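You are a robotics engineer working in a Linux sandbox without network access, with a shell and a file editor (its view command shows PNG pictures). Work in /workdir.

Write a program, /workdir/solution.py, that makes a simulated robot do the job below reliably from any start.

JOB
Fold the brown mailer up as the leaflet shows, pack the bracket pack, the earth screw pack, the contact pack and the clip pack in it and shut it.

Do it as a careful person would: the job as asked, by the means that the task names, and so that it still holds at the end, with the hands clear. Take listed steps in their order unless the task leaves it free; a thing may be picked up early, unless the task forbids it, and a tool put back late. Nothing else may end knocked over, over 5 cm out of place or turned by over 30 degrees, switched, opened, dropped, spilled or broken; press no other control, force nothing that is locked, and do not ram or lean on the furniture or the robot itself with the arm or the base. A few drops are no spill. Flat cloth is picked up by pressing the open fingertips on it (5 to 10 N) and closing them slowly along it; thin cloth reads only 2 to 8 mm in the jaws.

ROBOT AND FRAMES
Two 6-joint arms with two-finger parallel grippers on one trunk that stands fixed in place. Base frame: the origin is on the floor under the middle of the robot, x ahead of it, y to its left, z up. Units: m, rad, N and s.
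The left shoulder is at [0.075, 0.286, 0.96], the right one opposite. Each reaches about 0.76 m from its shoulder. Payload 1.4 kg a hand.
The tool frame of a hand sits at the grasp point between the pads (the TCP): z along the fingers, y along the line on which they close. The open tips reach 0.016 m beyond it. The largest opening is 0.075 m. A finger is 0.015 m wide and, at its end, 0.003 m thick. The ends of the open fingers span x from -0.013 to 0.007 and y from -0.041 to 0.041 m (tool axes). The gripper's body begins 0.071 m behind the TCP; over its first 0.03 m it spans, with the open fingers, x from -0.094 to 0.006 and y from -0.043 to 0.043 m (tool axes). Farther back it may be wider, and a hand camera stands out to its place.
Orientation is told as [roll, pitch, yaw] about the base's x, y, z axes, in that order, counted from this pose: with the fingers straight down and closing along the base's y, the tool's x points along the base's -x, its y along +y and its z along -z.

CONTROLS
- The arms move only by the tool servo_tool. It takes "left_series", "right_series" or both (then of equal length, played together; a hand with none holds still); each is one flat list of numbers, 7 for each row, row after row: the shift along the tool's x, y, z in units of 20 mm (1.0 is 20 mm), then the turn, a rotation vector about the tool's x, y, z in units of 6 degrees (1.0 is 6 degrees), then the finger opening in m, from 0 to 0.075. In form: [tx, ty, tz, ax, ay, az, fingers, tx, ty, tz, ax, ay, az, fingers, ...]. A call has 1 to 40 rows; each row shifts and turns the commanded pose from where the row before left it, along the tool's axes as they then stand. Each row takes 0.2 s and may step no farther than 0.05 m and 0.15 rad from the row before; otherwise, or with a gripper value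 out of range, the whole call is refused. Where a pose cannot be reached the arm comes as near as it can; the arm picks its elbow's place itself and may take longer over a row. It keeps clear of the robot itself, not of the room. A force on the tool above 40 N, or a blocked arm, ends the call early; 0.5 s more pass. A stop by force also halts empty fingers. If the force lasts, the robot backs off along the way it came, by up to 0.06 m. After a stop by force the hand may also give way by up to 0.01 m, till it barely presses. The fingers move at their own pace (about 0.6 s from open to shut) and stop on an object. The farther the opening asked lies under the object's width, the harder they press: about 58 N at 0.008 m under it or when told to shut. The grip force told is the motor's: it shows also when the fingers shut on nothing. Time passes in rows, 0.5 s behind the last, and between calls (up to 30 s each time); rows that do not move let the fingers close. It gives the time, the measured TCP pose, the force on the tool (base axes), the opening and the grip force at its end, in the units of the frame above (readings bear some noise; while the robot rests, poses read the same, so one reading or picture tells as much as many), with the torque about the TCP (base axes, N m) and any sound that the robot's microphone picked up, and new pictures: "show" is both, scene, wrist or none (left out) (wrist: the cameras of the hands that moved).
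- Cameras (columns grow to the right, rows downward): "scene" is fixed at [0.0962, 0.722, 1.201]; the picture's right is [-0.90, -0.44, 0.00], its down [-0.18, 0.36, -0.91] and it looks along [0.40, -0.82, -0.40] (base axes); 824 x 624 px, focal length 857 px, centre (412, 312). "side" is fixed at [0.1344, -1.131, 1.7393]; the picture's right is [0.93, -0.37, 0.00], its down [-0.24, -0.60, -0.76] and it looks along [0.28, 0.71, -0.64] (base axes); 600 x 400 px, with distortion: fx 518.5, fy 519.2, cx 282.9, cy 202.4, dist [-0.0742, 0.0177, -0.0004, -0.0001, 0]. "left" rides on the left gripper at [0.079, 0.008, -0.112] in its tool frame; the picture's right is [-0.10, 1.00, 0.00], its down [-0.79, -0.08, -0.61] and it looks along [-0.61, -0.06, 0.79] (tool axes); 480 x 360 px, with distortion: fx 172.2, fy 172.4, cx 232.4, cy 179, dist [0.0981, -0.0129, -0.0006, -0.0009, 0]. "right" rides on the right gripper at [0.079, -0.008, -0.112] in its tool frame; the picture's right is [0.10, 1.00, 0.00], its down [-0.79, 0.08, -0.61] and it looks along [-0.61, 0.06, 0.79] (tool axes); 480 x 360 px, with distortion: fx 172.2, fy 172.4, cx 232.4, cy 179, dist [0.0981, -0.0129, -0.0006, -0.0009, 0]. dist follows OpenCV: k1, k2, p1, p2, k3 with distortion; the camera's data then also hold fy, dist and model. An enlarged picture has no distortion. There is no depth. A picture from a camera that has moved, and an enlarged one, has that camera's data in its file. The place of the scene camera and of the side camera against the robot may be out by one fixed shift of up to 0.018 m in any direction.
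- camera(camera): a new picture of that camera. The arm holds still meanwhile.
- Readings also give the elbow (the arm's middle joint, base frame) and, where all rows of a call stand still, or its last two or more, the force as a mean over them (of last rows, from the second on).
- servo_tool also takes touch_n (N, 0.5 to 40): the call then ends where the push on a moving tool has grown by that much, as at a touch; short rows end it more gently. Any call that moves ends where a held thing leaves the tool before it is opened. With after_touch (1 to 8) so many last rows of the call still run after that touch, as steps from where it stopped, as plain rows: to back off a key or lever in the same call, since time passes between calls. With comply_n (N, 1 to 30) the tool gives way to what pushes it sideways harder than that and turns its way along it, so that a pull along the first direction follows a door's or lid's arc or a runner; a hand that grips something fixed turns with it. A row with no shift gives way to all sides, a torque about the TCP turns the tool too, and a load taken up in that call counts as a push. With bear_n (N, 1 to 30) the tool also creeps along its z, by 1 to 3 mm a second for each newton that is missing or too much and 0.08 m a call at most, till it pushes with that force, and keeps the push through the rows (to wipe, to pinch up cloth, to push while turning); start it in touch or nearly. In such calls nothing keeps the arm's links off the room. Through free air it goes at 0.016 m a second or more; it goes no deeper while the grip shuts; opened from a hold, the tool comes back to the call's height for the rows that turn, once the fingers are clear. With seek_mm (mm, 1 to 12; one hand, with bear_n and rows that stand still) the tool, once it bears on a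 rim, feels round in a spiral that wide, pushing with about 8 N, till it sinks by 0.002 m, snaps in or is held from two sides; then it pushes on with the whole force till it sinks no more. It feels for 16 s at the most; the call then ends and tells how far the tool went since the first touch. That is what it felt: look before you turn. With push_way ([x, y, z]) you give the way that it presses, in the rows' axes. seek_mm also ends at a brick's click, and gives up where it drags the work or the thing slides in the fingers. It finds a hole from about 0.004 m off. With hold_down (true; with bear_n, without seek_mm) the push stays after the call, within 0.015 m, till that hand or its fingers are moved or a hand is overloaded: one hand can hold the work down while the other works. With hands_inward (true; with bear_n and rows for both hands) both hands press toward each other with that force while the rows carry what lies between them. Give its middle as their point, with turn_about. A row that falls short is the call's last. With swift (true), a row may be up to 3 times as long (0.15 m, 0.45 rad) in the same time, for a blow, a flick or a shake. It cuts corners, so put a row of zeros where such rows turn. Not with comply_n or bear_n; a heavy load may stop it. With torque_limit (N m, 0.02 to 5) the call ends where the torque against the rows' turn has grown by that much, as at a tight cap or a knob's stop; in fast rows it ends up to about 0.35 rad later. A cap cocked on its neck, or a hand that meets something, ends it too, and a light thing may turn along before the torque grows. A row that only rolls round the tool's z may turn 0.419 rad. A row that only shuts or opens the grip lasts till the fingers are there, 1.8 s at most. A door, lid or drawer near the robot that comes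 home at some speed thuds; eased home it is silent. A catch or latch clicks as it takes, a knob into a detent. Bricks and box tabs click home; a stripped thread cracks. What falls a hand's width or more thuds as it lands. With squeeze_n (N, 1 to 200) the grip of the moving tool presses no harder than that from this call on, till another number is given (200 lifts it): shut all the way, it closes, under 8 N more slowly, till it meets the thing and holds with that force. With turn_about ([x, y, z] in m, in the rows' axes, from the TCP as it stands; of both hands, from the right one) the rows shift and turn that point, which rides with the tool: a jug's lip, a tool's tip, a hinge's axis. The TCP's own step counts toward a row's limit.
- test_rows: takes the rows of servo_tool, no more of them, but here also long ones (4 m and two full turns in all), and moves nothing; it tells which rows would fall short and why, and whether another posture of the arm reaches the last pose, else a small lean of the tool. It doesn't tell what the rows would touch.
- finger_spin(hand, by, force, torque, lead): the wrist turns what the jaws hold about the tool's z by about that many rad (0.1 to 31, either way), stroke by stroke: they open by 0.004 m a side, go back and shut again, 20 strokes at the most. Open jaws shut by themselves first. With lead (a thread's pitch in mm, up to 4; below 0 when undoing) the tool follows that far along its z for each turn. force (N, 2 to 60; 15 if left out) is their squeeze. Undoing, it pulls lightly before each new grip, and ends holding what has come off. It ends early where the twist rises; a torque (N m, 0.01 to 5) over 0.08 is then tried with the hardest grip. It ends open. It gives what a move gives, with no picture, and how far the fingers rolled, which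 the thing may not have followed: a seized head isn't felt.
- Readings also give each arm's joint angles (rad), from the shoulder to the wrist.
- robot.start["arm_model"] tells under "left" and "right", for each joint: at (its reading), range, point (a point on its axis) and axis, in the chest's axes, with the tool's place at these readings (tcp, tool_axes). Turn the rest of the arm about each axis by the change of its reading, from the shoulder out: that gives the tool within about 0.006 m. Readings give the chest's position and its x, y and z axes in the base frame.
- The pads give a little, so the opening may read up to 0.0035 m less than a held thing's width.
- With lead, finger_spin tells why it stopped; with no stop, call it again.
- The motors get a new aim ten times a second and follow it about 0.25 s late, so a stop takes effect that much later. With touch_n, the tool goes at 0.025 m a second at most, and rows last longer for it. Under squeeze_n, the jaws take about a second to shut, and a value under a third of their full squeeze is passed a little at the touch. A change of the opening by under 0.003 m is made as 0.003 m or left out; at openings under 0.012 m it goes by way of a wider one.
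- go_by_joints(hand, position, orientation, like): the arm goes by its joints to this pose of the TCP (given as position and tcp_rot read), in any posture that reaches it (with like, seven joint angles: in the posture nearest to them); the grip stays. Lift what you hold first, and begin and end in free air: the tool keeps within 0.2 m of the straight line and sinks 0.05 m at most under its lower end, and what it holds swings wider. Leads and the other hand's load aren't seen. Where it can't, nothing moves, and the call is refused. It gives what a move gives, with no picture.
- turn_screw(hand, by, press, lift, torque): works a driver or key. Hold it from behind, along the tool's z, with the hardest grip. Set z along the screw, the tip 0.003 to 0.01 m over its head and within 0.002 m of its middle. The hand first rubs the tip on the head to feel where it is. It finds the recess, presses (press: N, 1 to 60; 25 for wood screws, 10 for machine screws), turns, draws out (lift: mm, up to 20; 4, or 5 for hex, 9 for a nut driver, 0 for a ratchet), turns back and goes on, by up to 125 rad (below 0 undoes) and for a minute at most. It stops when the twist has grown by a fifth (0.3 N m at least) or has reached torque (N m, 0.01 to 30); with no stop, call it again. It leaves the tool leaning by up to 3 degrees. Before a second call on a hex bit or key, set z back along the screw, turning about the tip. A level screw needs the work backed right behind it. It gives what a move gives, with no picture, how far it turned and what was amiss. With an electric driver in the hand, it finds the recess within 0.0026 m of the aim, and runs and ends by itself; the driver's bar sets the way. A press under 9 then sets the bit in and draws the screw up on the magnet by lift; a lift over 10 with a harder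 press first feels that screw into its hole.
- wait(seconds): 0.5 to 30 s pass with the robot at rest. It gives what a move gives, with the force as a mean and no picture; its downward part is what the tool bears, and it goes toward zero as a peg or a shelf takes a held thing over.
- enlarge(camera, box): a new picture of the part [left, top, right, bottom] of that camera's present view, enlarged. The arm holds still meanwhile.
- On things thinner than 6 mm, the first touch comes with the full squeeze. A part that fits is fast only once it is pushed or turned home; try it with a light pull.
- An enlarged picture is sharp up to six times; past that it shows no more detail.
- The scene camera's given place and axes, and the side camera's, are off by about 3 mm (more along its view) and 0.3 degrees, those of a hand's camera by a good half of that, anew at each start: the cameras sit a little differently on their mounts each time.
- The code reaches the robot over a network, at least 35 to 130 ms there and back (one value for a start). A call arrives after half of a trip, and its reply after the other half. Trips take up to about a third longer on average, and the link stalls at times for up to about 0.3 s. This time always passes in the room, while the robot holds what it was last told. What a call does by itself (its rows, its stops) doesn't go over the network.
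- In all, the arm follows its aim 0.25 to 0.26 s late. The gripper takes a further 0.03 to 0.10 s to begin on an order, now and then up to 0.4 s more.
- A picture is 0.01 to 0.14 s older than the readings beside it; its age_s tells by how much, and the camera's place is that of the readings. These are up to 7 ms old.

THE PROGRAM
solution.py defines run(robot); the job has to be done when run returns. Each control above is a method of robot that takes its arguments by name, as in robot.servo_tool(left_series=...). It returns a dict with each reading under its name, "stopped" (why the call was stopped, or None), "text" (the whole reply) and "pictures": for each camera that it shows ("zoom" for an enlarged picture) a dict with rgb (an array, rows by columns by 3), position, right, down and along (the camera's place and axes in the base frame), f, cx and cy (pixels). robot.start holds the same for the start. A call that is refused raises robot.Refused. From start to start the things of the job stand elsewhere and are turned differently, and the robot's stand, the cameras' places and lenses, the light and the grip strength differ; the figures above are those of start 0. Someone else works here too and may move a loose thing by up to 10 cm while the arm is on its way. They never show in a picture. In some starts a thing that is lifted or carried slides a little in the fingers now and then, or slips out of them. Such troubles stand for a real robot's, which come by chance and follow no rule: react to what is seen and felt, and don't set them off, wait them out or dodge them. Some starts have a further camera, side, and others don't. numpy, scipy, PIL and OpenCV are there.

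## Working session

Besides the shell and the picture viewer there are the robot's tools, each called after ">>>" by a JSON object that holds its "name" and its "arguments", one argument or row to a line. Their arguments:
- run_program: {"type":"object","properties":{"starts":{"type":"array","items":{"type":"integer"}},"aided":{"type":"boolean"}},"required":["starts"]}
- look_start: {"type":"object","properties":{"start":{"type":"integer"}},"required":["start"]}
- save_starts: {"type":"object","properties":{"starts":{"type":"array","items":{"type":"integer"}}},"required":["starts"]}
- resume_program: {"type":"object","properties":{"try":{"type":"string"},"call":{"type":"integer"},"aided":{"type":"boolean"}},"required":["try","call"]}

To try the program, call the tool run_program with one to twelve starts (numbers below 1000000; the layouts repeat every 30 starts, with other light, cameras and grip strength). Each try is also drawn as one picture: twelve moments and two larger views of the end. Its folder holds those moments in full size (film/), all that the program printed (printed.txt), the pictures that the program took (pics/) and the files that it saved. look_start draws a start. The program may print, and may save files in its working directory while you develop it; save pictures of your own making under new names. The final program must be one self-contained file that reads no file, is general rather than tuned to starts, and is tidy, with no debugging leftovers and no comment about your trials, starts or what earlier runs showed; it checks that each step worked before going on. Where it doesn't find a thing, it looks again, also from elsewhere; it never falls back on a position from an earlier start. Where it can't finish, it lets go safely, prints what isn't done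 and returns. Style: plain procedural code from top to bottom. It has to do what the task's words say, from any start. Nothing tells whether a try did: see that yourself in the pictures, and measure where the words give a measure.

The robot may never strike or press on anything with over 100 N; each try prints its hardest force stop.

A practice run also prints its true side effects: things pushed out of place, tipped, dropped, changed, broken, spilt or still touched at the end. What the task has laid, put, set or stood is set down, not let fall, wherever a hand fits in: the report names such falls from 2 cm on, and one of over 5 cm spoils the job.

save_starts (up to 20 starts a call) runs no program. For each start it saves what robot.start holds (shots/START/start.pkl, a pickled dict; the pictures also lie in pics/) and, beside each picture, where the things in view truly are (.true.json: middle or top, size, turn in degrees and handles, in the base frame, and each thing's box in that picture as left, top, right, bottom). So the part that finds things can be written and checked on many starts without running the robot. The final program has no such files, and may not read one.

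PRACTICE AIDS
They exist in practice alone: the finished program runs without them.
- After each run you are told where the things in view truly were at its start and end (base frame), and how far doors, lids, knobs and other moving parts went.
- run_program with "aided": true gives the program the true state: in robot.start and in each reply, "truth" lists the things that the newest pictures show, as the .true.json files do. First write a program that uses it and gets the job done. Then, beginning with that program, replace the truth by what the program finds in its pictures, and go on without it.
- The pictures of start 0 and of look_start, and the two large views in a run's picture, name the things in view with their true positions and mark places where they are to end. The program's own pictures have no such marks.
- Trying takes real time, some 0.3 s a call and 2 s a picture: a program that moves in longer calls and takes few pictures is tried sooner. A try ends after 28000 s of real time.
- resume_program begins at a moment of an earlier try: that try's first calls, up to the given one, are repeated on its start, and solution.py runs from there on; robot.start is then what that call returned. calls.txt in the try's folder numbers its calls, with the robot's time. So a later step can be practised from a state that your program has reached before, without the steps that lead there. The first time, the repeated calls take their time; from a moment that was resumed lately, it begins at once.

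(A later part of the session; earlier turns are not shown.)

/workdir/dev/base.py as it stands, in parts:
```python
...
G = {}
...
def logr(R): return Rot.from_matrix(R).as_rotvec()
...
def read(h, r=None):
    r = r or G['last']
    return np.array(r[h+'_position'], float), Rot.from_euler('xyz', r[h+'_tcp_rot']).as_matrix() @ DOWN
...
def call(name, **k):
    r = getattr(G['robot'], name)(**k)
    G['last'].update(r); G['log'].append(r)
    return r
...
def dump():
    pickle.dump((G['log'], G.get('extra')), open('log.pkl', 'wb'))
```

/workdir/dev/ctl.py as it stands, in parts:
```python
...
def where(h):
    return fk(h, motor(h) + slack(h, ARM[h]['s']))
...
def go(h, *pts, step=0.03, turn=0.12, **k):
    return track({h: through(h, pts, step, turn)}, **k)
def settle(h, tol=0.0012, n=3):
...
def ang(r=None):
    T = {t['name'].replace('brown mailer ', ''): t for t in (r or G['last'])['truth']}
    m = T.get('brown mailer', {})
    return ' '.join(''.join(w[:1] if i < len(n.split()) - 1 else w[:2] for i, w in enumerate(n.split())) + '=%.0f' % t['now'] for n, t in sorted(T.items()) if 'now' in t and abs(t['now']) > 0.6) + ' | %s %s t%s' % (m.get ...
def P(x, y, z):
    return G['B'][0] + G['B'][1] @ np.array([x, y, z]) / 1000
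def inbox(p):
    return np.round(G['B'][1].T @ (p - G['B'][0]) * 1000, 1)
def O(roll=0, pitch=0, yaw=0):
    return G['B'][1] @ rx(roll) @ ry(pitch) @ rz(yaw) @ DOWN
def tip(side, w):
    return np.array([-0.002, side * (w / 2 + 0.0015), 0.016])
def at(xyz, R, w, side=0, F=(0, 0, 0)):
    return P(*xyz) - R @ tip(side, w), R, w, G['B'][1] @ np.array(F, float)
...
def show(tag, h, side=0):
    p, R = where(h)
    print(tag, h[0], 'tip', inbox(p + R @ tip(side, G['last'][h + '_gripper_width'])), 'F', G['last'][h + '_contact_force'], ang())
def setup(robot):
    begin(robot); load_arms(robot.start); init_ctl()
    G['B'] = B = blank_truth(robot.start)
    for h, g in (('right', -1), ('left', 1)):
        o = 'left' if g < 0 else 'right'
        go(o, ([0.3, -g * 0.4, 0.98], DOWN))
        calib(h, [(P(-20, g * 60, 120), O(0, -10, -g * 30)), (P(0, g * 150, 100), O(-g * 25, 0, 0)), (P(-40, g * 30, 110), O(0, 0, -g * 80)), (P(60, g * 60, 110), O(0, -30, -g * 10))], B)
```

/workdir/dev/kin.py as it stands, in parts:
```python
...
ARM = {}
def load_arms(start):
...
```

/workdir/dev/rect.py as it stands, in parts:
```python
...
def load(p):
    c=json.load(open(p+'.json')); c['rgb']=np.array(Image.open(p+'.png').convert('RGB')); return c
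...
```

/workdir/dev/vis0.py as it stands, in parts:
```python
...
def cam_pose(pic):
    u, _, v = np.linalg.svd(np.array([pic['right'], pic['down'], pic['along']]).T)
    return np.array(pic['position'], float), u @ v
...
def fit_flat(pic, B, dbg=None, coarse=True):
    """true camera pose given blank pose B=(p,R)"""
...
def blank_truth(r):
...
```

```bash
cd /workdir/dev; cat base.py kin.py vis0.py ctl.py e3.py
```

```text
import numpy as np, cv2, pickle, os
from scipy.spatial.transform import Rotation as Rot
np.set_printoptions(precision=4, suppress=True, linewidth=160)
DOWN = np.diag([-1.0, 1.0, -1.0])
G = {}
def rx(a): return Rot.from_euler('x', a, degrees=True).as_matrix()
def ry(a): return Rot.from_euler('y', a, degrees=True).as_matrix()
def rz(a): return Rot.from_euler('z', a, degrees=True).as_matrix()
def logr(R): return Rot.from_matrix(R).as_rotvec()
def expr(v): return Rot.from_rotvec(v).as_matrix()
def read(h, r=None):
    r = r or G['last']
    return np.array(r[h+'_position'], float), Rot.from_euler('xyz', r[h+'_tcp_rot']).as_matrix() @ DOWN
def begin(robot):
    G['robot'] = robot; G['last'] = dict(robot.start); G['log'] = [robot.start]
    for h in ('left', 'right'):
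        G[h] = list(read(h)) + [robot.start[h+'_gripper_width']]
def call(name, **k):
    r = getattr(G['robot'], name)(**k)
    G['last'].update(r); G['log'].append(r)
    return r
def rows_for(h, path):
    p, R, w = G[h]; out = []
    for q, Q, w in path:
        out += list(R.T @ (q - p) / 0.02) + list(logr(R.T @ Q) / np.radians(6)) + [w]
        p, R = q, Q
    return [float(x) for x in out]
def line(a, b, step=0.03, turn=0.12, n=1):
    v = logr(a[1].T @ b[1])
    n = max(n, int(np.ceil(max(np.linalg.norm(b[0]-a[0])/step, np.linalg.norm(v)/turn))))
    return [(a[0]+(b[0]-a[0])*i/n, a[1] @ expr(v*i/n), b[2]) for i in range(1, n+1)]
def play(paths, **k):
    n = max(len(p) for p in paths.values())
    paths = {h: p + [p[-1]]*(n-len(p)) for h, p in paths.items()}
    for i in range(0, n, 40):
        r = call('servo_tool', **{h+'_series': rows_for(h, p[i:i+40]) for h, p in paths.items()}, **k)
        for h, p in paths.items(): G[h] = list(p[i:i+40][-1])
        if r['stopped']:
            print('STOPPED', r['stopped'])
            for h in paths: G[h][:2] = read(h)
            break
    return r
def go(h, p, R=None, w=None, step=0.03, turn=0.12, **k):
    b = (np.array(p, float), G[h][1] if R is None else R, G[h][2] if w is None else w)
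    return play({h: line(G[h], b, step, turn)}, **k)
def err(h):
    p, R = read(h)
    return np.round(np.r_[(p-G[h][0])*1000, np.degrees(logr(R @ G[h][1].T))], 1)
def dump():
    pickle.dump((G['log'], G.get('extra')), open('log.pkl', 'wb'))
JOINTS = [0, 1, 3, 4, 5, 6]
ARM = {}
def load_arms(start):
    chest = np.array(start['chest position'])
    for h in ('left', 'right'):
        m = start['arm_model'][h]
        axis = np.array(m['axis'])[JOINTS]
        u, _, v = np.linalg.svd(np.array(m['tool_axes']).T)
        ARM[h] = dict(at=np.array(m['at'])[JOINTS], range=np.array(m['range'])[JOINTS],
                      point=np.array(m['point'])[JOINTS] + chest, axis=axis / np.linalg.norm(axis, axis=1)[:, None],
                      tcp=np.array(m['tcp']) + chest, R=u @ v)
def expr(v):
    return cv2.Rodrigues(np.asarray(v, float))[0]
def fk(h, q, more=False):
    a = ARM[h]; R = np.eye(3); t = np.zeros(3); ax = []; pt = []
    for w, c, d in zip(a['axis'], a['point'], q - a['at']):
        ax.append(R @ w); pt.append(R @ c + t)
        Q = expr(w * d); t = t + R @ (c - Q @ c); R = R @ Q
    p = R @ a['tcp'] + t
    if more:
        ax, pt = np.array(ax), np.array(pt)
        return p, R @ a['R'], np.vstack([np.cross(ax, p - pt).T, ax.T]), pt
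    return p, R @ a['R']
def ik(h, p, R, q):
    q = np.array(q, float); lo, hi = ARM[h]['range'].T
    for _ in range(60):
        p0, R0, J, _ = fk(h, q, True)
        e = np.r_[p - p0, 0.2 * logr(R @ R0.T)]
        if np.linalg.norm(e) < 2e-5: break
        J[3:] *= 0.2
        d = np.linalg.solve(J.T @ J + 1e-5 * np.eye(6), J.T @ e)
        q = np.clip(q + d / max(1, np.abs(d).max() / 0.3), lo, hi)
    return q, np.linalg.norm(e)
def joints(h, r=None):
    return np.array((r or G['last'])[h + '_joint angles'])[JOINTS]
TABLE = 0.740
HALF = [(-124.6, 0), (-124.6, 100), (-122.8, 100), (-121, 134), (-107.5, 156.8), (-69, 156.8), (-65.5, 153), (-63.5, 153), (-63.5, 166.3), (-59.5, 166.3), (-56, 233.5),
        (56, 233.5), (59.5, 166.3), (63.5, 166.3), (63.5, 153), (65.5, 153), (69, 156.8), (107.5, 156.8), (121, 134), (122.8, 100), (127, 96), (131, 106), (141, 120), (158, 133.5), (180, 146),
        (220.5, 146), (238.5, 93), (245, 92.3), (245, 87), (282, 87), (293, 84), (301, 76), (304, 65), (304, 0)]
FLAT = np.array(HALF + [(x, -y) for x, y in HALF[::-1]]) / 1000
def cam_pose(pic):
    u, _, v = np.linalg.svd(np.array([pic['right'], pic['down'], pic['along']]).T)
    return np.array(pic['position'], float), u @ v
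def pixels(pic, P):
    z = np.maximum(P[..., 2], 1e-3)
    x, y = P[..., 0] / z, P[..., 1] / z
    if pic.get('dist') is not None:
        k1, k2, p1, p2, k3 = pic['dist']
        r = x * x + y * y; s = np.minimum(r, 3.5); g = 1 + k1 * s + k2 * s * s + k3 * s ** 3
        x, y = x * g + 2 * p1 * x * y + p2 * (s + 2 * x * x), y * g + p1 * (s + 2 * y * y) + 2 * p2 * x * y
    return np.stack([pic['f'] * x + pic['cx'] - OFF, pic.get('fy', pic['f']) * y + pic['cy'] - OFF], -1)
OFF = 0.5
def sample(img, uv):
    uv = uv.astype(np.float32)
    sh = uv.shape[:-1]; uv = uv.reshape(-1, sh[-1], 2)
    return cv2.remap(img, uv[..., 0], uv[..., 1], cv2.INTER_LINEAR, borderValue=(np.nan,)*3).reshape(sh + img.shape[2:])
def balanced(pic):
    im = pic['rgb'].astype(np.float32)
    f = im[::3, ::3].reshape(-1, 3); s = f.sum(1) + 1
    warm = (f[:, 0] - f[:, 2]) / s
    ok = (s > np.percentile(s, 55)) & (f.max(1) < 250)
    lo = np.percentile(warm[ok], 8)
    ok &= (warm < lo + 0.04)
    return im / np.median(f[ok], 0)
def along(poly, gap):
    P, T = [], []
    for a, b in zip(poly, np.roll(poly, -1, 0)):
        if n > 0.008:
            k = max(1, int((n - 0.004) / gap))
            for s in (np.arange(k) + 0.5) / k * (n - 0.004) + 0.002:
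                P.append(a + (b - a) * s / n); T.append((b - a) / n)
    return np.array(P), np.array(T)
def fit_flat(pic, B, dbg=None, coarse=True):
    """true camera pose given blank pose B=(p,R)"""
    im = balanced(pic); lum = im.mean(2); c = im[..., 0] - im[..., 2]
    soft = np.where(lum < 0.33, 0, np.clip((c / (lum + .05) - 0.2) / 0.1, -1, 1)).astype(np.float32)
    p, R = cam_pose(pic)
    W = lambda xy, z=0.003: np.c_[xy, np.full(len(xy), z)] @ B[1].T + B[0]
    if coarse:
        g = np.mgrid[-.16:.34:.012, -.27:.27:.012].reshape(2, -1).T
        d = np.array([cv2.pointPolygonTest(FLAT.astype(np.float32), tuple(map(float, x)), True) for x in g])
        k = np.abs(d) < 0.04; g = W(g[k]); lab = np.sign(d[k])
        for st, n in ((2, 4), (0.7, 2)):
            c3 = np.radians(np.mgrid[-n:n+1, -n:n+1, -n:n+1].reshape(3, -1).T * st)
            Rs = R @ Rot.from_rotvec(c3).as_matrix()
            sc = np.nan_to_num(sample(soft, pixels(pic, (g - p) @ Rs))) @ lab
            R = Rs[np.argmax(sc)]
    P, T = along(FLAT, 0.003); N = np.c_[-T[:, 1], T[:, 0]]
    Pw, Tw, Nw = W(P), W(P + T * 1e-3), W(P + N * 1e-3)
    k = pic['f'] / 172 if pic['f']<400 else 1
    for rng in (10, 6, 4, 3, 3):
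        uv = pixels(pic, (Pw - p) @ R); t = pixels(pic, (Tw - p) @ R) - uv; o = pixels(pic, (Nw - p) @ R) - uv
        n = np.c_[-t[:, 1], t[:, 0]]; n /= np.linalg.norm(n, axis=1)[:, None] + 1e-9; n *= np.sign((n * o).sum(1))[:, None]
        s = np.arange(-rng - 3, rng + 3.1, 0.5)
        pr = sample(c, uv[:, None] + s[None, :, None] * n[:, None]); L = sample(lum, uv[:, None] + s[None, :, None] * n[:, None])
        gr = np.nan_to_num(pr[:, :-4] - pr[:, 4:]); gr[:, :4] = 0; gr[:, -4:] = 0
        j = gr.argmax(1); i = np.arange(len(j)); j = np.clip(j, 4, gr.shape[1] - 5)
        wv = np.maximum(gr[i[:, None], j[:, None] + np.arange(-3, 4)] - 0.3 * gr[i, j][:, None], 0) + 1e-9
        off = s[j + 2] + (wv * np.arange(-3, 4)).sum(1) / wv.sum(1) * 0.5
        far = sample(lum, (uv + (off + 8)[:, None] * n)[None])[0]
        ok = (gr[i, j] > 0.08) & (far > 0.4) & np.isfinite(pr).all(1) & (((Pw - p) @ R)[:, 2] > 0.03)
        tgt = uv + off[:, None] * n
        for _ in range(4):
            f = lambda x: ((pixels(pic, (Pw[ok] - p - x[:3]) @ (R @ expr(x[3:]))) - tgt[ok]) * n[ok]).sum(1)
            r = f(np.zeros(6)); J = np.array([(f(e * 1e-5) - r) / 1e-5 for e in np.eye(6)]).T
            w = 1 / (1 + (r / (rng / 5)) ** 2) ** 2
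            H = J.T @ (J * w[:, None]) + np.eye(6) * 1e3
            x = -np.linalg.solve(H, J.T @ (w * r)); p = p + x[:3]; R = R @ expr(x[3:])
    if dbg is not None: dbg.update(uv=uv, ok=ok, r=r, P=P, N=N, scale=(n*o).sum(1))
    return p, R, np.median(np.abs(r)), ok.sum(), H
def blank_truth(r):
    T = {t['name']: t for t in r['truth']}
    m = T['brown mailer']; a = np.radians(m['yaw'] + 90)
    A, Bv = [], []
    for n, xy in dict([('left inner wall', (0, 204.1)), ('right inner wall', (0, -204.1)), ('left wall top', (0, 169.8)), ('right wall top', (0, -169.8))]).items():
        t = T.get('brown mailer ' + n)
        if t and abs(t['now']) < 1 and abs(T.get('brown mailer '+n.split()[0]+' outer wall',{'now':9})['now'])<1: A.append(xy); Bv.append(t['centre'][:2])
    A = np.array(A)
    if len(A) and np.ptp(A[:, 1]) > 300:
        d = (np.array(Bv) - np.mean(Bv, 0)).T @ (A[:, 1] - A[:, 1].mean()); a = np.arctan2(d[1], d[0]) - np.pi / 2
    return np.array([*m['centre'][:2], TABLE]), rz(np.degrees(a))
BAND = np.array([7, 25, 16, 24, 22, 17]) * 1e-3
PLAY = np.radians([0.4, 0, 0, 0, 0.3, 0.3])
def init_ctl():
    for h in ARM:
        a = ARM[h]; a.update(cmd=read(h), q=joints(h), s=np.zeros(6), bias=np.zeros(6), off=np.zeros(6), w=min(0.075, G['last'][h + '_gripper_width']), F=np.zeros(3), pt=np.array([-0.002,0,0.016]), qm=joints(h))
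        a['qm'] = motor(h)
def motor(h, r=None):
    return ik(h, *read(h, r), joints(h, r))[0]
def slack(h, s):
    return ARM[h]['off'] - PLAY * s
def where(h):
    return fk(h, motor(h) + slack(h, ARM[h]['s']))
def aim(h):
    return fk(h, ARM[h]['q'])
def send(paths, **k):
    n = max(len(p) for p in paths.values())
    paths = {h: p + [p[-1]] * (n - len(p)) for h, p in paths.items()}
    rows = {h: [] for h in paths}; cmd = {h: [] for h in paths}
    prev = {h: ARM[h]['cmd'] for h in paths}
    for i in range(n):
        m = 1
        for h in paths:
            p, R, w = paths[h][i]
            m = max(m, int(np.ceil(max(np.linalg.norm(p - prev[h][0]) / 0.048, np.linalg.norm(logr(prev[h][1].T @ R)) / 0.145))))
        for h in paths:
            for p, R, w in line(prev[h], paths[h][i], 1, 9, m):
                rows[h].append([*(prev[h][1].T @ (p - prev[h][0]) / 0.02), *(logr(prev[h][1].T @ R) / np.radians(6)), w]); prev[h] = (p, R); cmd[h].append((p, R))
    n = len(rows[h])
    for i in range(0, n, 40):
        r = call('servo_tool', **{h + '_series': [float(x) for row in rows[h][i:i + 40] for x in row] for h in paths}, **k)
        bad = [l for l in r['text'].split('\n') if 'out of reach' in l or 'short by' in l]
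        for h in paths: ARM[h]['cmd'] = cmd[h][i:i + 40][-1]
        r['cmd'] = {h: ARM[h]['cmd'] for h in ARM}
        if r['stopped'] or bad:
            print('  STOP', r['stopped'], bad)
            for h in paths:
                a = ARM[h]; q = motor(h); a['cmd'] = fk(h, q + BAND * a['s']); a['q'] = q + slack(h, a['s']); a['qm'] = q
            break
    return r
KP = np.array([80, 80, 80, 10, 10, 10.])
def command(h):
    a = ARM[h]; a['qm'] = a['q'] - slack(h, a['s'])
    _, R, J, _ = fk(h, a['q'], True)
    tau = J.T @ np.r_[a['F'], np.cross(R @ a['pt'], a['F'])]
    return (*fk(h, a['qm'] + BAND * a['s'] + a['bias'] + tau / KP), a['w'])
def track(paths, **k):
    out = {}
    for h, path in paths.items():
        a = ARM[h]; out[h] = []
        for p, R, w, F in path:
            q, e = ik(h, p, R, a['q'])
            if e > 1e-3: print('  IK short', h, p, round(e, 4), np.round(q, 2))
            a['s'] = np.clip(a['s'] + (q - a['q']) / 0.003, -1, 1); a['q'] = q; a['w'] = w; a['F'] = F
            out[h].append(command(h))
    return send(out, **k)
def through(h, pts, step=0.03, turn=0.12):
    cur = (*aim(h), ARM[h]['w'], ARM[h]['F']); out = []
    for b in pts:
        b = (np.array(b[0], float), cur[1] if len(b) < 2 or b[1] is None else b[1], cur[2] if len(b) < 3 else b[2], np.zeros(3) if len(b) < 4 else b[3])
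        L = line(cur, b, step, turn, int(np.ceil(np.linalg.norm(b[3] - cur[3]) / 4 + 1e-9)))
        out += [(*x, cur[3] + (b[3] - cur[3]) * (i + 1) / len(L)) for i, x in enumerate(L)]; cur = b
    return out
def go(h, *pts, step=0.03, turn=0.12, **k):
    return track({h: through(h, pts, step, turn)}, **k)
def settle(h, tol=0.0012, n=3):
    a = ARM[h]
    for _ in range(n):
        if np.linalg.norm(where(h)[0] - aim(h)[0]) < tol: break
        e = a['q'] - slack(h, a['s']) - motor(h)
        for j in range(6):
            if abs(e[j]) > 0.002:
                if e[j] * a['s'][j] > 0: a['bias'][j] += 0.7 * e[j] * (abs(a['s'][j]) > 0.9)
                else: a['bias'][j] += 0.4 * e[j]
                a['s'][j] = np.sign(e[j])
        send({h: [command(h)] * 2})
def miss(h):
    p, R = where(h); q, Q = aim(h)
    return np.round(np.r_[(p - q) * 1000, np.degrees(logr(R @ Q.T))], 1)
def calib(h, poses, B):
    from scipy.optimize import least_squares
    D = []
    for p, R in poses:
        go(h, (p, R, 0.075)); r = call('camera', camera=h); pic = r['pictures'][h]
        cp, cR, e, n, H = fit_flat(pic, B); t0, T0 = read(h); p0, R0 = cam_pose(pic)
        C = np.linalg.inv(H) * 0.3 + np.diag([5e-4] * 3 + [2e-3] * 3) ** 2
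        D.append((motor(h), ARM[h]['s'].copy(), T0.T @ (p0 - t0), T0.T @ R0, cp, cR, np.linalg.cholesky(np.linalg.inv(C)).T))
    def f(x):
        o = []
        for q, s, mp, mR, cp, cR, L in D:
            t, T = fk(h, q + x[:6] - PLAY * s)
            o.append(L @ np.r_[t + T @ (mp + x[6:9]) - cp, logr(cR.T @ T @ mR @ expr(x[9:12]))])
        return np.r_[np.concatenate(o), x[:6] / 0.03, x[6:9] / 0.001, x[9:12] / 0.002]
    S = least_squares(f, np.zeros(12), loss='soft_l1', x_scale=0.01)
    a = ARM[h]; a['off'] = S.x[:6]; a['q'] = a['qm'] + slack(h, a['s'])
    print(h, 'off', np.degrees(S.x[:6]).round(2), S.x[6:9] * 1000, 'rms', np.sqrt(np.mean(S.fun ** 2)))
def ang(r=None):
    T = {t['name'].replace('brown mailer ', ''): t for t in (r or G['last'])['truth']}
    m = T.get('brown mailer', {})
    return ' '.join(''.join(w[:1] if i < len(n.split()) - 1 else w[:2] for i, w in enumerate(n.split())) + '=%.0f' % t['now'] for n, t in sorted(T.items()) if 'now' in t and abs(t['now']) > 0.6) + ' | %s %s t%s' % (m.get('centre'), m.get('yaw'), m.get('tilt'))
def P(x, y, z):
    return G['B'][0] + G['B'][1] @ np.array([x, y, z]) / 1000
def inbox(p):
    return np.round(G['B'][1].T @ (p - G['B'][0]) * 1000, 1)
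def O(roll=0, pitch=0, yaw=0):
    return G['B'][1] @ rx(roll) @ ry(pitch) @ rz(yaw) @ DOWN
def tip(side, w):
    return np.array([-0.002, side * (w / 2 + 0.0015), 0.016])
def at(xyz, R, w, side=0, F=(0, 0, 0)):
    return P(*xyz) - R @ tip(side, w), R, w, G['B'][1] @ np.array(F, float)
def tipat(h, side=0):
    p, R = where(h)
    return inbox(p + R @ tip(side, ARM[h]['w']))
def hold(h, x, y, R, f=18, w=0):
    go(h, at((x, y, 90), R, w), at((x, y, 12), R, w)); settle(h, 0.002)
    go(h, at((x, y, 0), R, w), step=0.004)
    ARM[h]['q'] = motor(h) + slack(h, ARM[h]['s'])
    go(h, (*aim(h), w, np.array([0, 0, -f])))
def show(tag, h, side=0):
    p, R = where(h)
    print(tag, h[0], 'tip', inbox(p + R @ tip(side, G['last'][h + '_gripper_width'])), 'F', G['last'][h + '_contact_force'], ang())
def setup(robot):
    begin(robot); load_arms(robot.start); init_ctl()
    G['B'] = B = blank_truth(robot.start)
    for h, g in (('right', -1), ('left', 1)):
        o = 'left' if g < 0 else 'right'
        go(o, ([0.3, -g * 0.4, 0.98], DOWN))
        calib(h, [(P(-20, g * 60, 120), O(0, -10, -g * 30)), (P(0, g * 150, 100), O(-g * 25, 0, 0)), (P(-40, g * 30, 110), O(0, 0, -g * 80)), (P(60, g * 60, 110), O(0, -30, -g * 10))], B)
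def run(robot):
    setup(robot)
    go('left', at((-140,60,100),O(0,-10,-90),0.04,-1))
    hold('right',35,-45,O(30,-10,50),22); show('hold','right')
    h='left'; R=O(0,-5,-90); w=0.04; Y=50
    A=lambda x,z,R=R,F=0,D=0: at((x,Y,z),R,w,-1,(F,0,-D))
    for N in (8,12):
        go(h, A(-129,30), A(-129,6)); settle(h)
        go(h, A(-129,-2),step=.003); show('down',h,-1); z0=tipat(h,-1)[2]
        go(h, A(-126,z0,F=N,D=2),step=.002); show('in',h,-1)
        go(h, A(-126,z0+8,F=N),step=.004); show('up',h,-1)
        call('enlarge',camera='left',box=[160,120,280,210])
        if 'fwa=' in ang() and 'fwa=1 ' not in ang(): break
    else: return
    for x,z in ((-124,16),(-120,22),(-110,30)):
        go(h, A(x,z,F=3),step=.004); show((x,z),h,-1)
    go(h, A(-140,30)); show('off',h,-1)
    call('wait',seconds=3); show('off',h,-1)
    R2=O(0,-25,-90)
    go(h, A(-140,4,R2))
    for pts in ([(-120,4),(-105,20),(-92,30)],[(-75,40)],[(-64,45)],[(-50,45)],[(-40,42)],[(-28,33)]):
        go(h, *[A(x,z,R2) for x,z in pts],step=.008); show(pts[-1],h,-1)
        if pts[-1][0]>-60: call('camera',camera='scene')
        go(h, A(-80,45,R2),A(-125,30,R2),step=.015); show('   off',h,-1)
    call('wait',seconds=10); show('off',h,-1)
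    dump()
```

View /workdir/start0/pics/000_scene.png

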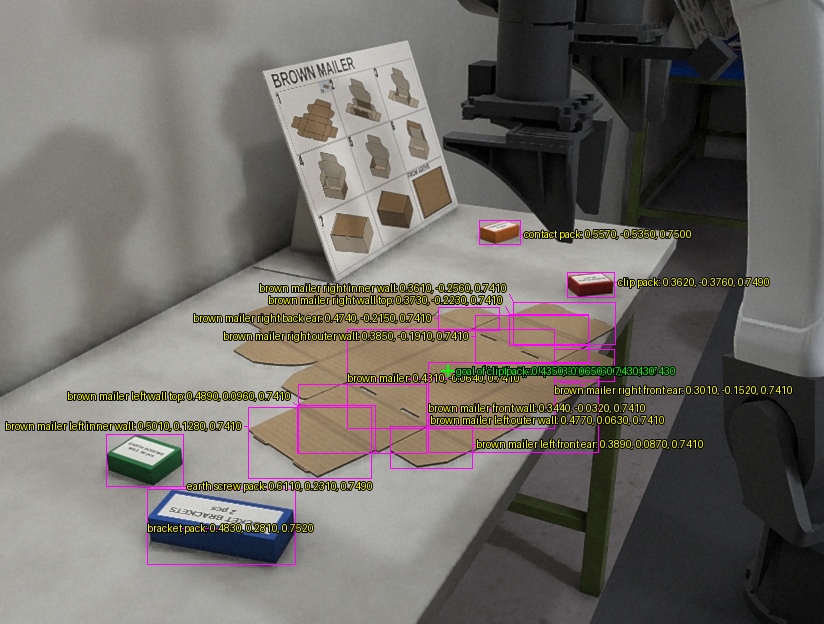

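```bash
cd /workdir; ls runs/012_start20 runs/012_start20/pics pics; cat runs/012_start20/printed.txt; cat runs/011_start20/printed.txt
```

```text
pics:

runs/012_start20:
calls.txt
film
film.png
log.pkl
pics
printed.txt
solution.py

runs/012_start20/pics:
000_left.json
000_left.png
000_right.json
000_right.png
000_scene.json
000_scene.png
000_side.json
000_side.png
003_right.json
003_right.png
006_right.json
006_right.png
008_right.json
008_right.png
011_right.json
011_right.png
015_left.json
015_left.png
017_left.json
017_left.png
020_left.json
020_left.png
022_left.json
022_left.png
041_zoom.json
041_zoom.png
059_scene.json
059_scene.png
062_scene.json
062_scene.png
066_scene.json
066_scene.png
right off [ 0.79 -1.72  3.91 -4.66  1.76 -0.3 ] [-0.5036  6.2576 -3.6898] rms 2.4658392045305817
left off [ 0.24  0.76 -1.36  2.06  1.09 -0.24] [ 0.8709 -0.5886  0.3429] rms 1.9385740176274522
hold r tip [ 34.3 -47.3  -0.9] F [0.2, -0.6, 21.7]  | [0.391, 0.021, 0.741] -93.0 t0
down l tip [-129.1   49.4    1. ] F [1.7, 1.3, 8.0]  | [0.391, 0.021, 0.741] -93.0 t0
in l tip [-119.7   52.     3.1] F [-8.5, 4.1, 0.0]  | [0.395, 0.021, 0.741] -95.0 t0
up l tip [-118.9   52.     5.4] F [-5.4, 0.7, -4.1] fwa=1 | [0.396, 0.021, 0.741] -95.0 t0
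(-124, 16) l tip [-109.6   41.3   20. ] F [-0.9, -0.4, -2.9] fwa=1 | [0.396, 0.021, 0.741] -95.0 t0
(-120, 22) l tip [-105.1   40.3   22.8] F [-0.1, 0.1, -4.6] fwa=1 | [0.396, 0.021, 0.741] -95.0 t0
(-110, 30) l tip [-93.2  40.3  31.3] F [-1.7, -0.4, -2.4] fwa=1 | [0.396, 0.021, 0.741] -95.0 t0
off l tip [-138.    47.    27.1] F [2.8, -2.8, -1.8] fwa=1 | [0.396, 0.021, 0.741] -95.0 t0
off l tip [-138.4   46.4   27.9] F [2.7, -3.5, -1.8] fwa=1 | [0.396, 0.021, 0.741] -95.0 t0
(-92, 30) l tip [-95.3  47.   27.9] F [-0.2, -0.1, -4.0] fwa=1 | [0.396, 0.021, 0.741] -95.0 t0
   off l tip [-124.5   52.6   29.3] F [3.0, -3.9, -2.8] fwa=1 | [0.396, 0.021, 0.741] -95.0 t0
(-75, 40) l tip [-75.1  50.5  39.6] F [-3.4, 2.7, 0.7] fwa=1 | [0.396, 0.021, 0.741] -95.0 t0
   off l tip [-124.9   51.8   28.9] F [2.9, -3.7, -1.9] fwa=1 | [0.396, 0.021, 0.741] -95.0 t0
(-64, 45) l tip [-64.4  50.   44.4] F [-4.0, 3.8, 0.5] fwa=1 | [0.396, 0.021, 0.741] -95.0 t0
   off l tip [-124.8   52.5   29.1] F [2.9, -4.4, -2.1] fwa=1 | [0.396, 0.021, 0.741] -95.0 t0
(-50, 45) l tip [-50.2  50.3  44.9] F [-4.0, 2.6, 1.1] fwa=1 | [0.396, 0.021, 0.741] -95.0 t0
   off l tip [-124.9   51.9   28.6] F [2.2, -3.9, -3.4] fwa=1 | [0.396, 0.021, 0.741] -95.0 t0
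(-40, 42) l tip [-40.   50.9  41.8] F [-4.3, 2.5, 0.8] fwa=1 | [0.396, 0.021, 0.741] -95.0 t0
   off l tip [-124.2   51.2   29.9] F [2.5, -4.9, -2.3] fwa=1 | [0.396, 0.021, 0.741] -95.0 t0
(-28, 33) l tip [-27.5  50.1  33.3] F [-4.3, 3.7, 1.2] fwa=1 | [0.396, 0.021, 0.741] -95.0 t0
   off l tip [-125.1   51.7   28.8] F [2.3, -3.1, -2.5] fwa=1 | [0.396, 0.021, 0.741] -95.0 t0
off l tip [-124.5   50.7   29.5] F [2.2, -4.4, -2.0] fwa=1 | [0.396, 0.021, 0.741] -95.0 t0
right off [ 0.79 -1.72  3.85 -4.59  1.78 -0.33] [-0.4897  6.212  -3.4061] rms 2.46350053923054
left off [ 0.23  0.8  -1.37  1.97  1.13 -0.28] [ 1.0053 -0.593   0.0124] rms 2.0474645312963533
hold r tip [ 27.1 -29.4   1.3] F [0.2, 0.8, 20.0]  | [0.391, 0.021, 0.741] -93.0 t0
down l tip [-130.    39.5    0.9] F [-0.1, -0.3, 7.8]  | [0.391, 0.021, 0.741] -93.0 t0
in l tip [-128.9   40.3    2. ] F [-4.2, 2.6, 0.1]  | [0.391, 0.021, 0.741] -93.0 t0
in l tip [-125.9   41.3    3.2] F [-1.9, 1.8, -0.4]  | [0.391, 0.021, 0.741] -93.0 t0
(-126, 6) l tip [-125.2   41.1    4.2] F [-3.2, 1.2, -3.6]  | [0.391, 0.021, 0.741] -93.0 t0
(-124, 14) l tip [-112.7   35.7   16.4] F [-0.3, -0.7, -2.2] fwa=1 | [0.391, 0.021, 0.741] -93.0 t0
(-120, 22) l tip [-101.7   29.2   23.8] F [-0.3, -0.4, -3.6] fwa=1 | [0.391, 0.021, 0.741] -93.0 t0
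(-110, 30) l tip [-89.3  27.9  32.1] F [-0.8, -0.7, -3.2] fwa=1 | [0.391, 0.021, 0.741] -93.0 t0
off l tip [-135.    34.2   26.9] F [2.3, -3.7, -2.7] fwa=1 | [0.391, 0.021, 0.741] -93.0 t0
off l tip [-135.2   33.2   27.7] F [3.9, -4.0, -2.7] fwa=1 | [0.391, 0.021, 0.741] -93.0 t0
(-92, 30) l tip [-95.7  36.1  26.6] F [-1.5, -0.5, -3.7] fwa=1 | [0.391, 0.022, 0.741] -93.0 t0
   off l tip [-124.6   41.    29.5] F [3.2, -4.2, -1.4] fwa=1 | [0.391, 0.022, 0.741] -93.0 t0
(-75, 40) l tip [-75.3  40.   40.3] F [-3.2, 3.3, 0.7] fwa=1 | [0.391, 0.022, 0.741] -93.0 t0
   off l tip [-124.6   41.5   29.8] F [3.4, -3.4, -1.7] fwa=1 | [0.391, 0.022, 0.741] -93.0 t0
(-64, 45) l tip [-64.3  40.1  45.3] F [-4.6, 3.7, 1.4] fwa=1 | [0.391, 0.022, 0.741] -93.0 t0
   off l tip [-125.4   41.1   30.3] F [2.5, -4.1, -1.8] fwa=1 | [0.391, 0.022, 0.741] -93.0 t0
(-50, 45) l tip [-49.7  40.   46.4] F [-3.9, 4.7, 1.1] fwa=1 | [0.391, 0.022, 0.741] -93.0 t0
   off l tip [-125.    40.6   29.9] F [1.5, -4.2, -1.9] fwa=1 | [0.391, 0.022, 0.741] -93.0 t0
(-40, 42) l tip [-39.4  39.6  43.2] F [-3.1, 3.5, 1.5] fwa=1 | [0.391, 0.022, 0.741] -93.0 t0
   off l tip [-125.5   41.4   30.8] F [2.4, -3.9, -2.3] fwa=1 | [0.391, 0.022, 0.741] -93.0 t0
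  STOP None ['left hand out of reach, approached as far as the arm can: row 12 (row 12: the arm would meet the other arm; short by 0.006 m and 0.0 rad)']
(-28, 33) l tip [-41.5  39.7  33.2] F [-3.6, 3.4, 1.6] fwa=1 | [0.391, 0.022, 0.741] -93.0 t0
   off l tip [-122.2   39.3   29.4] F [3.3, -3.7, -2.1] fwa=1 | [0.391, 0.022, 0.741] -93.0 t0
off l tip [-122.3   38.6   29.8] F [2.6, -3.5, -1.6] fwa=1 | [0.391, 0.022, 0.741] -93.0 t0
```

```bash
cd /workdir; cat dev/rect.py dev/mont.py; cat > /tmp/c1.py <<'EOF'
import sys; sys.path.insert(0,'/workdir/dev')
exec(open('dev/base.py').read()); exec(open('dev/kin.py').read()); exec(open('dev/vis0.py').read()); exec(open('dev/ctl.py').read())
log,_=pickle.load(open('runs/012_start20/log.pkl','rb'))
load_arms(log[0]); B=blank_truth(log[0]); G['B']=B
ims=[]
for i,r in enumerate(log[1:24]):
    for h in ARM:
        if h in r.get('pictures',{}):
            pic=r['pictures'][h]; d={}
            cp,cR,e,n,H=fit_flat(pic,B,d); p0,R0=cam_pose(pic)
            print(i+1,h,(cp-p0)*1000,np.degrees(logr(cR@R0.T)),round(e,2),n,np.sqrt(np.diag(np.linalg.inv(H)))*1000)
            im=pic['rgb'].copy()
            for u,ok in zip(d['uv'],d['ok']): cv2.circle(im,tuple(np.round(u).astype(int)),1,(0,255,0) if ok else (255,0,0),-1)
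            ims.append(im)
cv2.imwrite('/tmp/l.png',np.vstack([np.hstack(ims[:4]),np.hstack(ims[4:8])])[...,::-1])
EOF
python /tmp/c1.py
```

```text
import json,numpy as np,cv2
from PIL import Image
def load(p):
    c=json.load(open(p+'.json')); c['rgb']=np.array(Image.open(p+'.png').convert('RGB')); return c
def proj(c,P):
    d=np.asarray(P)-np.array(c['position'])
    x=d@np.array(c['right']);y=d@np.array(c['down']);z=d@np.array(c['along'])
    x=x/z;y=y/z
    if c.get('dist') is not None:
        k1,k2,p1,p2,k3=c['dist'];r=x*x+y*y;g=1+k1*r+k2*r*r+k3*r**3
        x,y=x*g+2*p1*x*y+p2*(r+2*x*x),y*g+p1*(r+2*y*y)+2*p2*x*y
    return np.stack([c['f']*x+c['cx'],c.get('fy',c['f'])*y+c['cy']],-1)
if __name__=='__main__':
    c=load('runs/004_start12/pics/001_zoom')
    # homography from hand-picked slot centres etc. is refined below by symmetry
    S=3
    xs=np.arange(340*S,-160*S,-1)/S/1000; ys=np.arange(280*S,-280*S,-1)/S/1000
    X,Y=np.meshgrid(xs,ys,indexing='ij')
    a=np.radians(-21.2);R=np.array([[np.cos(a),-np.sin(a)],[np.sin(a),np.cos(a)]])
    P=np.stack([X,Y],-1)@R.T+[.462,-.042]
    P=np.concatenate([P,np.full(X.shape+(1,),.7428)],-1)
    uv=proj(c,P).astype(np.float32)
    im=cv2.remap(c['rgb'],uv[...,0],uv[...,1],cv2.INTER_CUBIC)
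    for x in range(-150,340,50):
        r=(340-x)*S; cv2.line(im,(0,r),(im.shape[1],r),(0,0,255),1); cv2.putText(im,str(x),(2,r-2),0,.6,(0,0,255),1)
    for y in range(-250,280,50):
        r=(280-y)*S; cv2.line(im,(r,0),(r,im.shape[0]),(0,0,255),1); cv2.putText(im,str(y),(r+2,15),0,.6,(0,0,255),1)
    Image.fromarray(im).save('/tmp/r.png')
import sys,glob
from PIL import Image
# usage: mont.py cols width files...
c=int(sys.argv[1]);w=int(sys.argv[2]);f=sys.argv[3:];h=w*3//4
M=Image.new('RGB',(w*c,h*((len(f)+c-1)//c)))
for i,n in enumerate(f): M.paste(Image.open(n).resize((w,h),Image.LANCZOS),((i%c)*w,(i//c)*h))
M.save('/tmp/l.png')
3 right [-8.8446  5.8465 -5.9978] [ 0.2538 -3.1277  0.4956] 0.11 321 [0.4023 0.8242 0.4315 1.7165 1.9157 0.9207]
5 right [-7.6954  4.1003 -4.6857] [-1.1539 -3.7171  0.753 ] 0.13 335 [0.2843 0.3439 0.5758 1.382  1.4214 0.8313]
7 right [-9.241   4.0089 -5.0563] [ 1.2694 -3.1723  0.5864] 0.09 166 [0.5994 1.4561 0.4536 2.8128 2.2381 1.2828]
9 right [-8.0348  7.9058 -3.9138] [-0.2792 -3.0649  0.8069] 0.07 236 [0.3981 1.385  0.813  2.6498 3.4305 1.8769]
12 left [-0.4665  1.8636  2.8744] [ 1.7399  0.6823 -0.2957] 0.12 312 [0.4583 0.7309 0.393  1.7674 1.805  0.9149]
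14 left [-0.6085 -2.5249  4.3436] [ 1.2673  0.5353 -0.5543] 0.17 326 [0.321  0.3543 0.598  1.4134 1.4446 0.8396]
16 left [1.9152 1.3371 3.5591] [ 1.6057 -0.0365 -0.1909] 0.15 180 [0.6361 0.8745 0.4136 1.9683 1.9435 1.4518]
18 left [-2.012  -0.2433 -0.2164] [ 1.9621  1.0389 -0.6065] 0.08 227 [0.4945 1.4454 0.9193 2.9847 3.67   1.8765]
```

View /tmp/l.png

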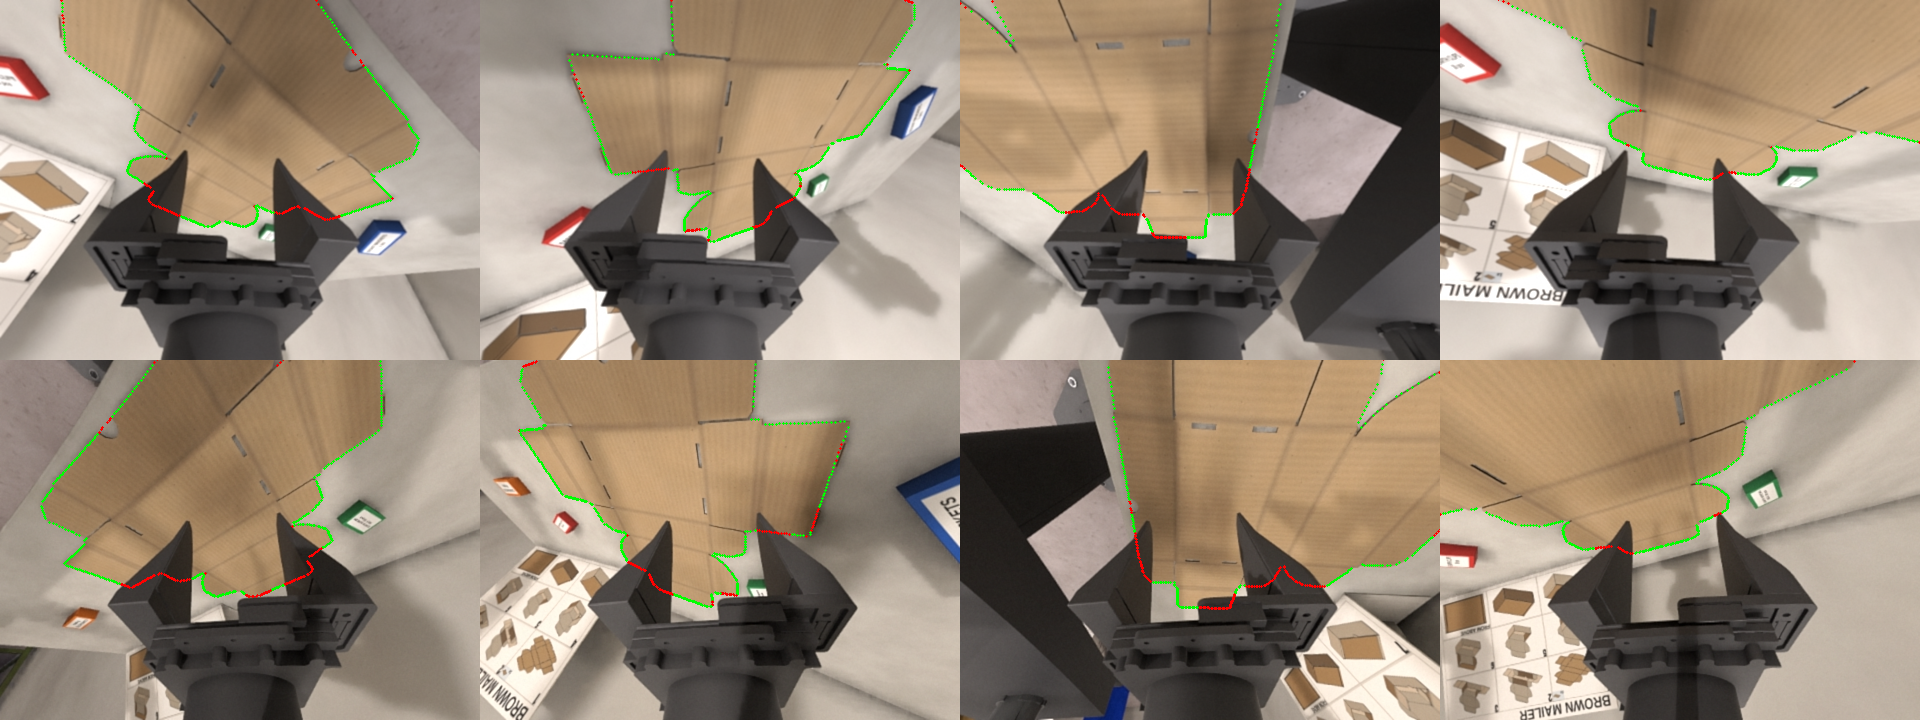

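```bash
cd /workdir/dev; python - <<'EOF'
s=open('ctl.py').read()
s=s.replace("F=np.zeros(3), pt=np.array([-0.002,0,0.016]), ","F=np.zeros(4), ")
s=s.replace("tau = J.T @ np.r_[a['F'], np.cross(R @ a['pt'], a['F'])]","tau = J.T @ np.r_[a['F'][:3], np.cross(R @ [-0.002, a['F'][3], 0.016], a['F'][:3])]")
s=s.replace("np.zeros(3) if len(b) < 4 else b[3])","np.zeros(4) if len(b) < 4 else b[3])")
s=s.replace("return P(*xyz) - R @ tip(side, w), R, w, G['B'][1] @ np.array(F, float)","return P(*xyz) - R @ tip(side, w), R, w, np.r_[G['B'][1] @ np.array(F, float), tip(side, w)[1]]")
s=s.replace("np.array([0, 0, -f])))","np.array([0, 0, -f, 0])))")
s=s.replace("'=%.0f' % t['now']","'=%.1f' % t['now']")
s=s.replace("'F', G['last'][h + '_contact_force'], ang())","'F', G['last'][h + '_contact_force'], 'w%.1f' % (1000 * G['last'][h + '_gripper_width']), ang())")
s=s.replace("def setup(robot):","def setup(robot, hands=('right','left')):").replace("        o = 'left' if g < 0 else 'right'\n","        if h not in hands: continue\n        o = 'left' if g < 0 else 'right'\n")
open('ctl.py','w').write(s)
EOF
cat > e4.py <<'EOF'
def run(robot):
    setup(robot,('left',))
    h='left'; Y=50; w=0.075
    A=lambda x,z,pitch,w=w,F=(0,0,0): at((x,Y,z),O(0,pitch,-90),w,1,F)
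    go(h, A(-52,60,-3), A(-52,12,-3)); settle(h)
    go(h, A(-52,3,-3),step=.003); show('touch',h,1); show('   ',h,-1)
    p,R,_,F=A(-52,3,-3,F=(0,0,-14)); F[3]=0.015
    go(h,(p,R,w,F)); show('press',h,1); show('   ',h,-1)
    call('enlarge',camera='left',box=[150,115,310,235])
    go(h,(p,R,0,F),(p,R,0,F),squeeze_n=8); go(h,*[(p,R,0,F)]*3); show('squeeze',h,1); show('   ',h,-1)
    print(G['last']['left_grasp_force'])
    call('enlarge',camera='left',box=[150,115,310,235])
    w2=G['last'][h+'_gripper_width']; x=tipat0(h,1,w2)[0]
    for pitch in (0,4,10,20,30,40):
        p,R,_,F=A(x,3,pitch,w2,(0,0,-16))
        go(h,(p,R,0,F),turn=.04); show(pitch,h,1); show('   ',h,-1)
    call('camera',camera='scene')
    go(h,(p,R,0.075,F),(p,R,0.075,F)); show('open',h,1)
    go(h,(p+[0,0,.08],R,0.075)); show('off',h,1)
    call('wait',seconds=5); show('off',h,1)
    call('camera',camera='scene')
    dump()
def tipat0(h,side,w):
    p,R=where(h); return inbox(p+R@tip(side,w))
EOF
cat base.py kin.py vis0.py ctl.py e4.py > ../solution.py
```

```text
(no output)
```

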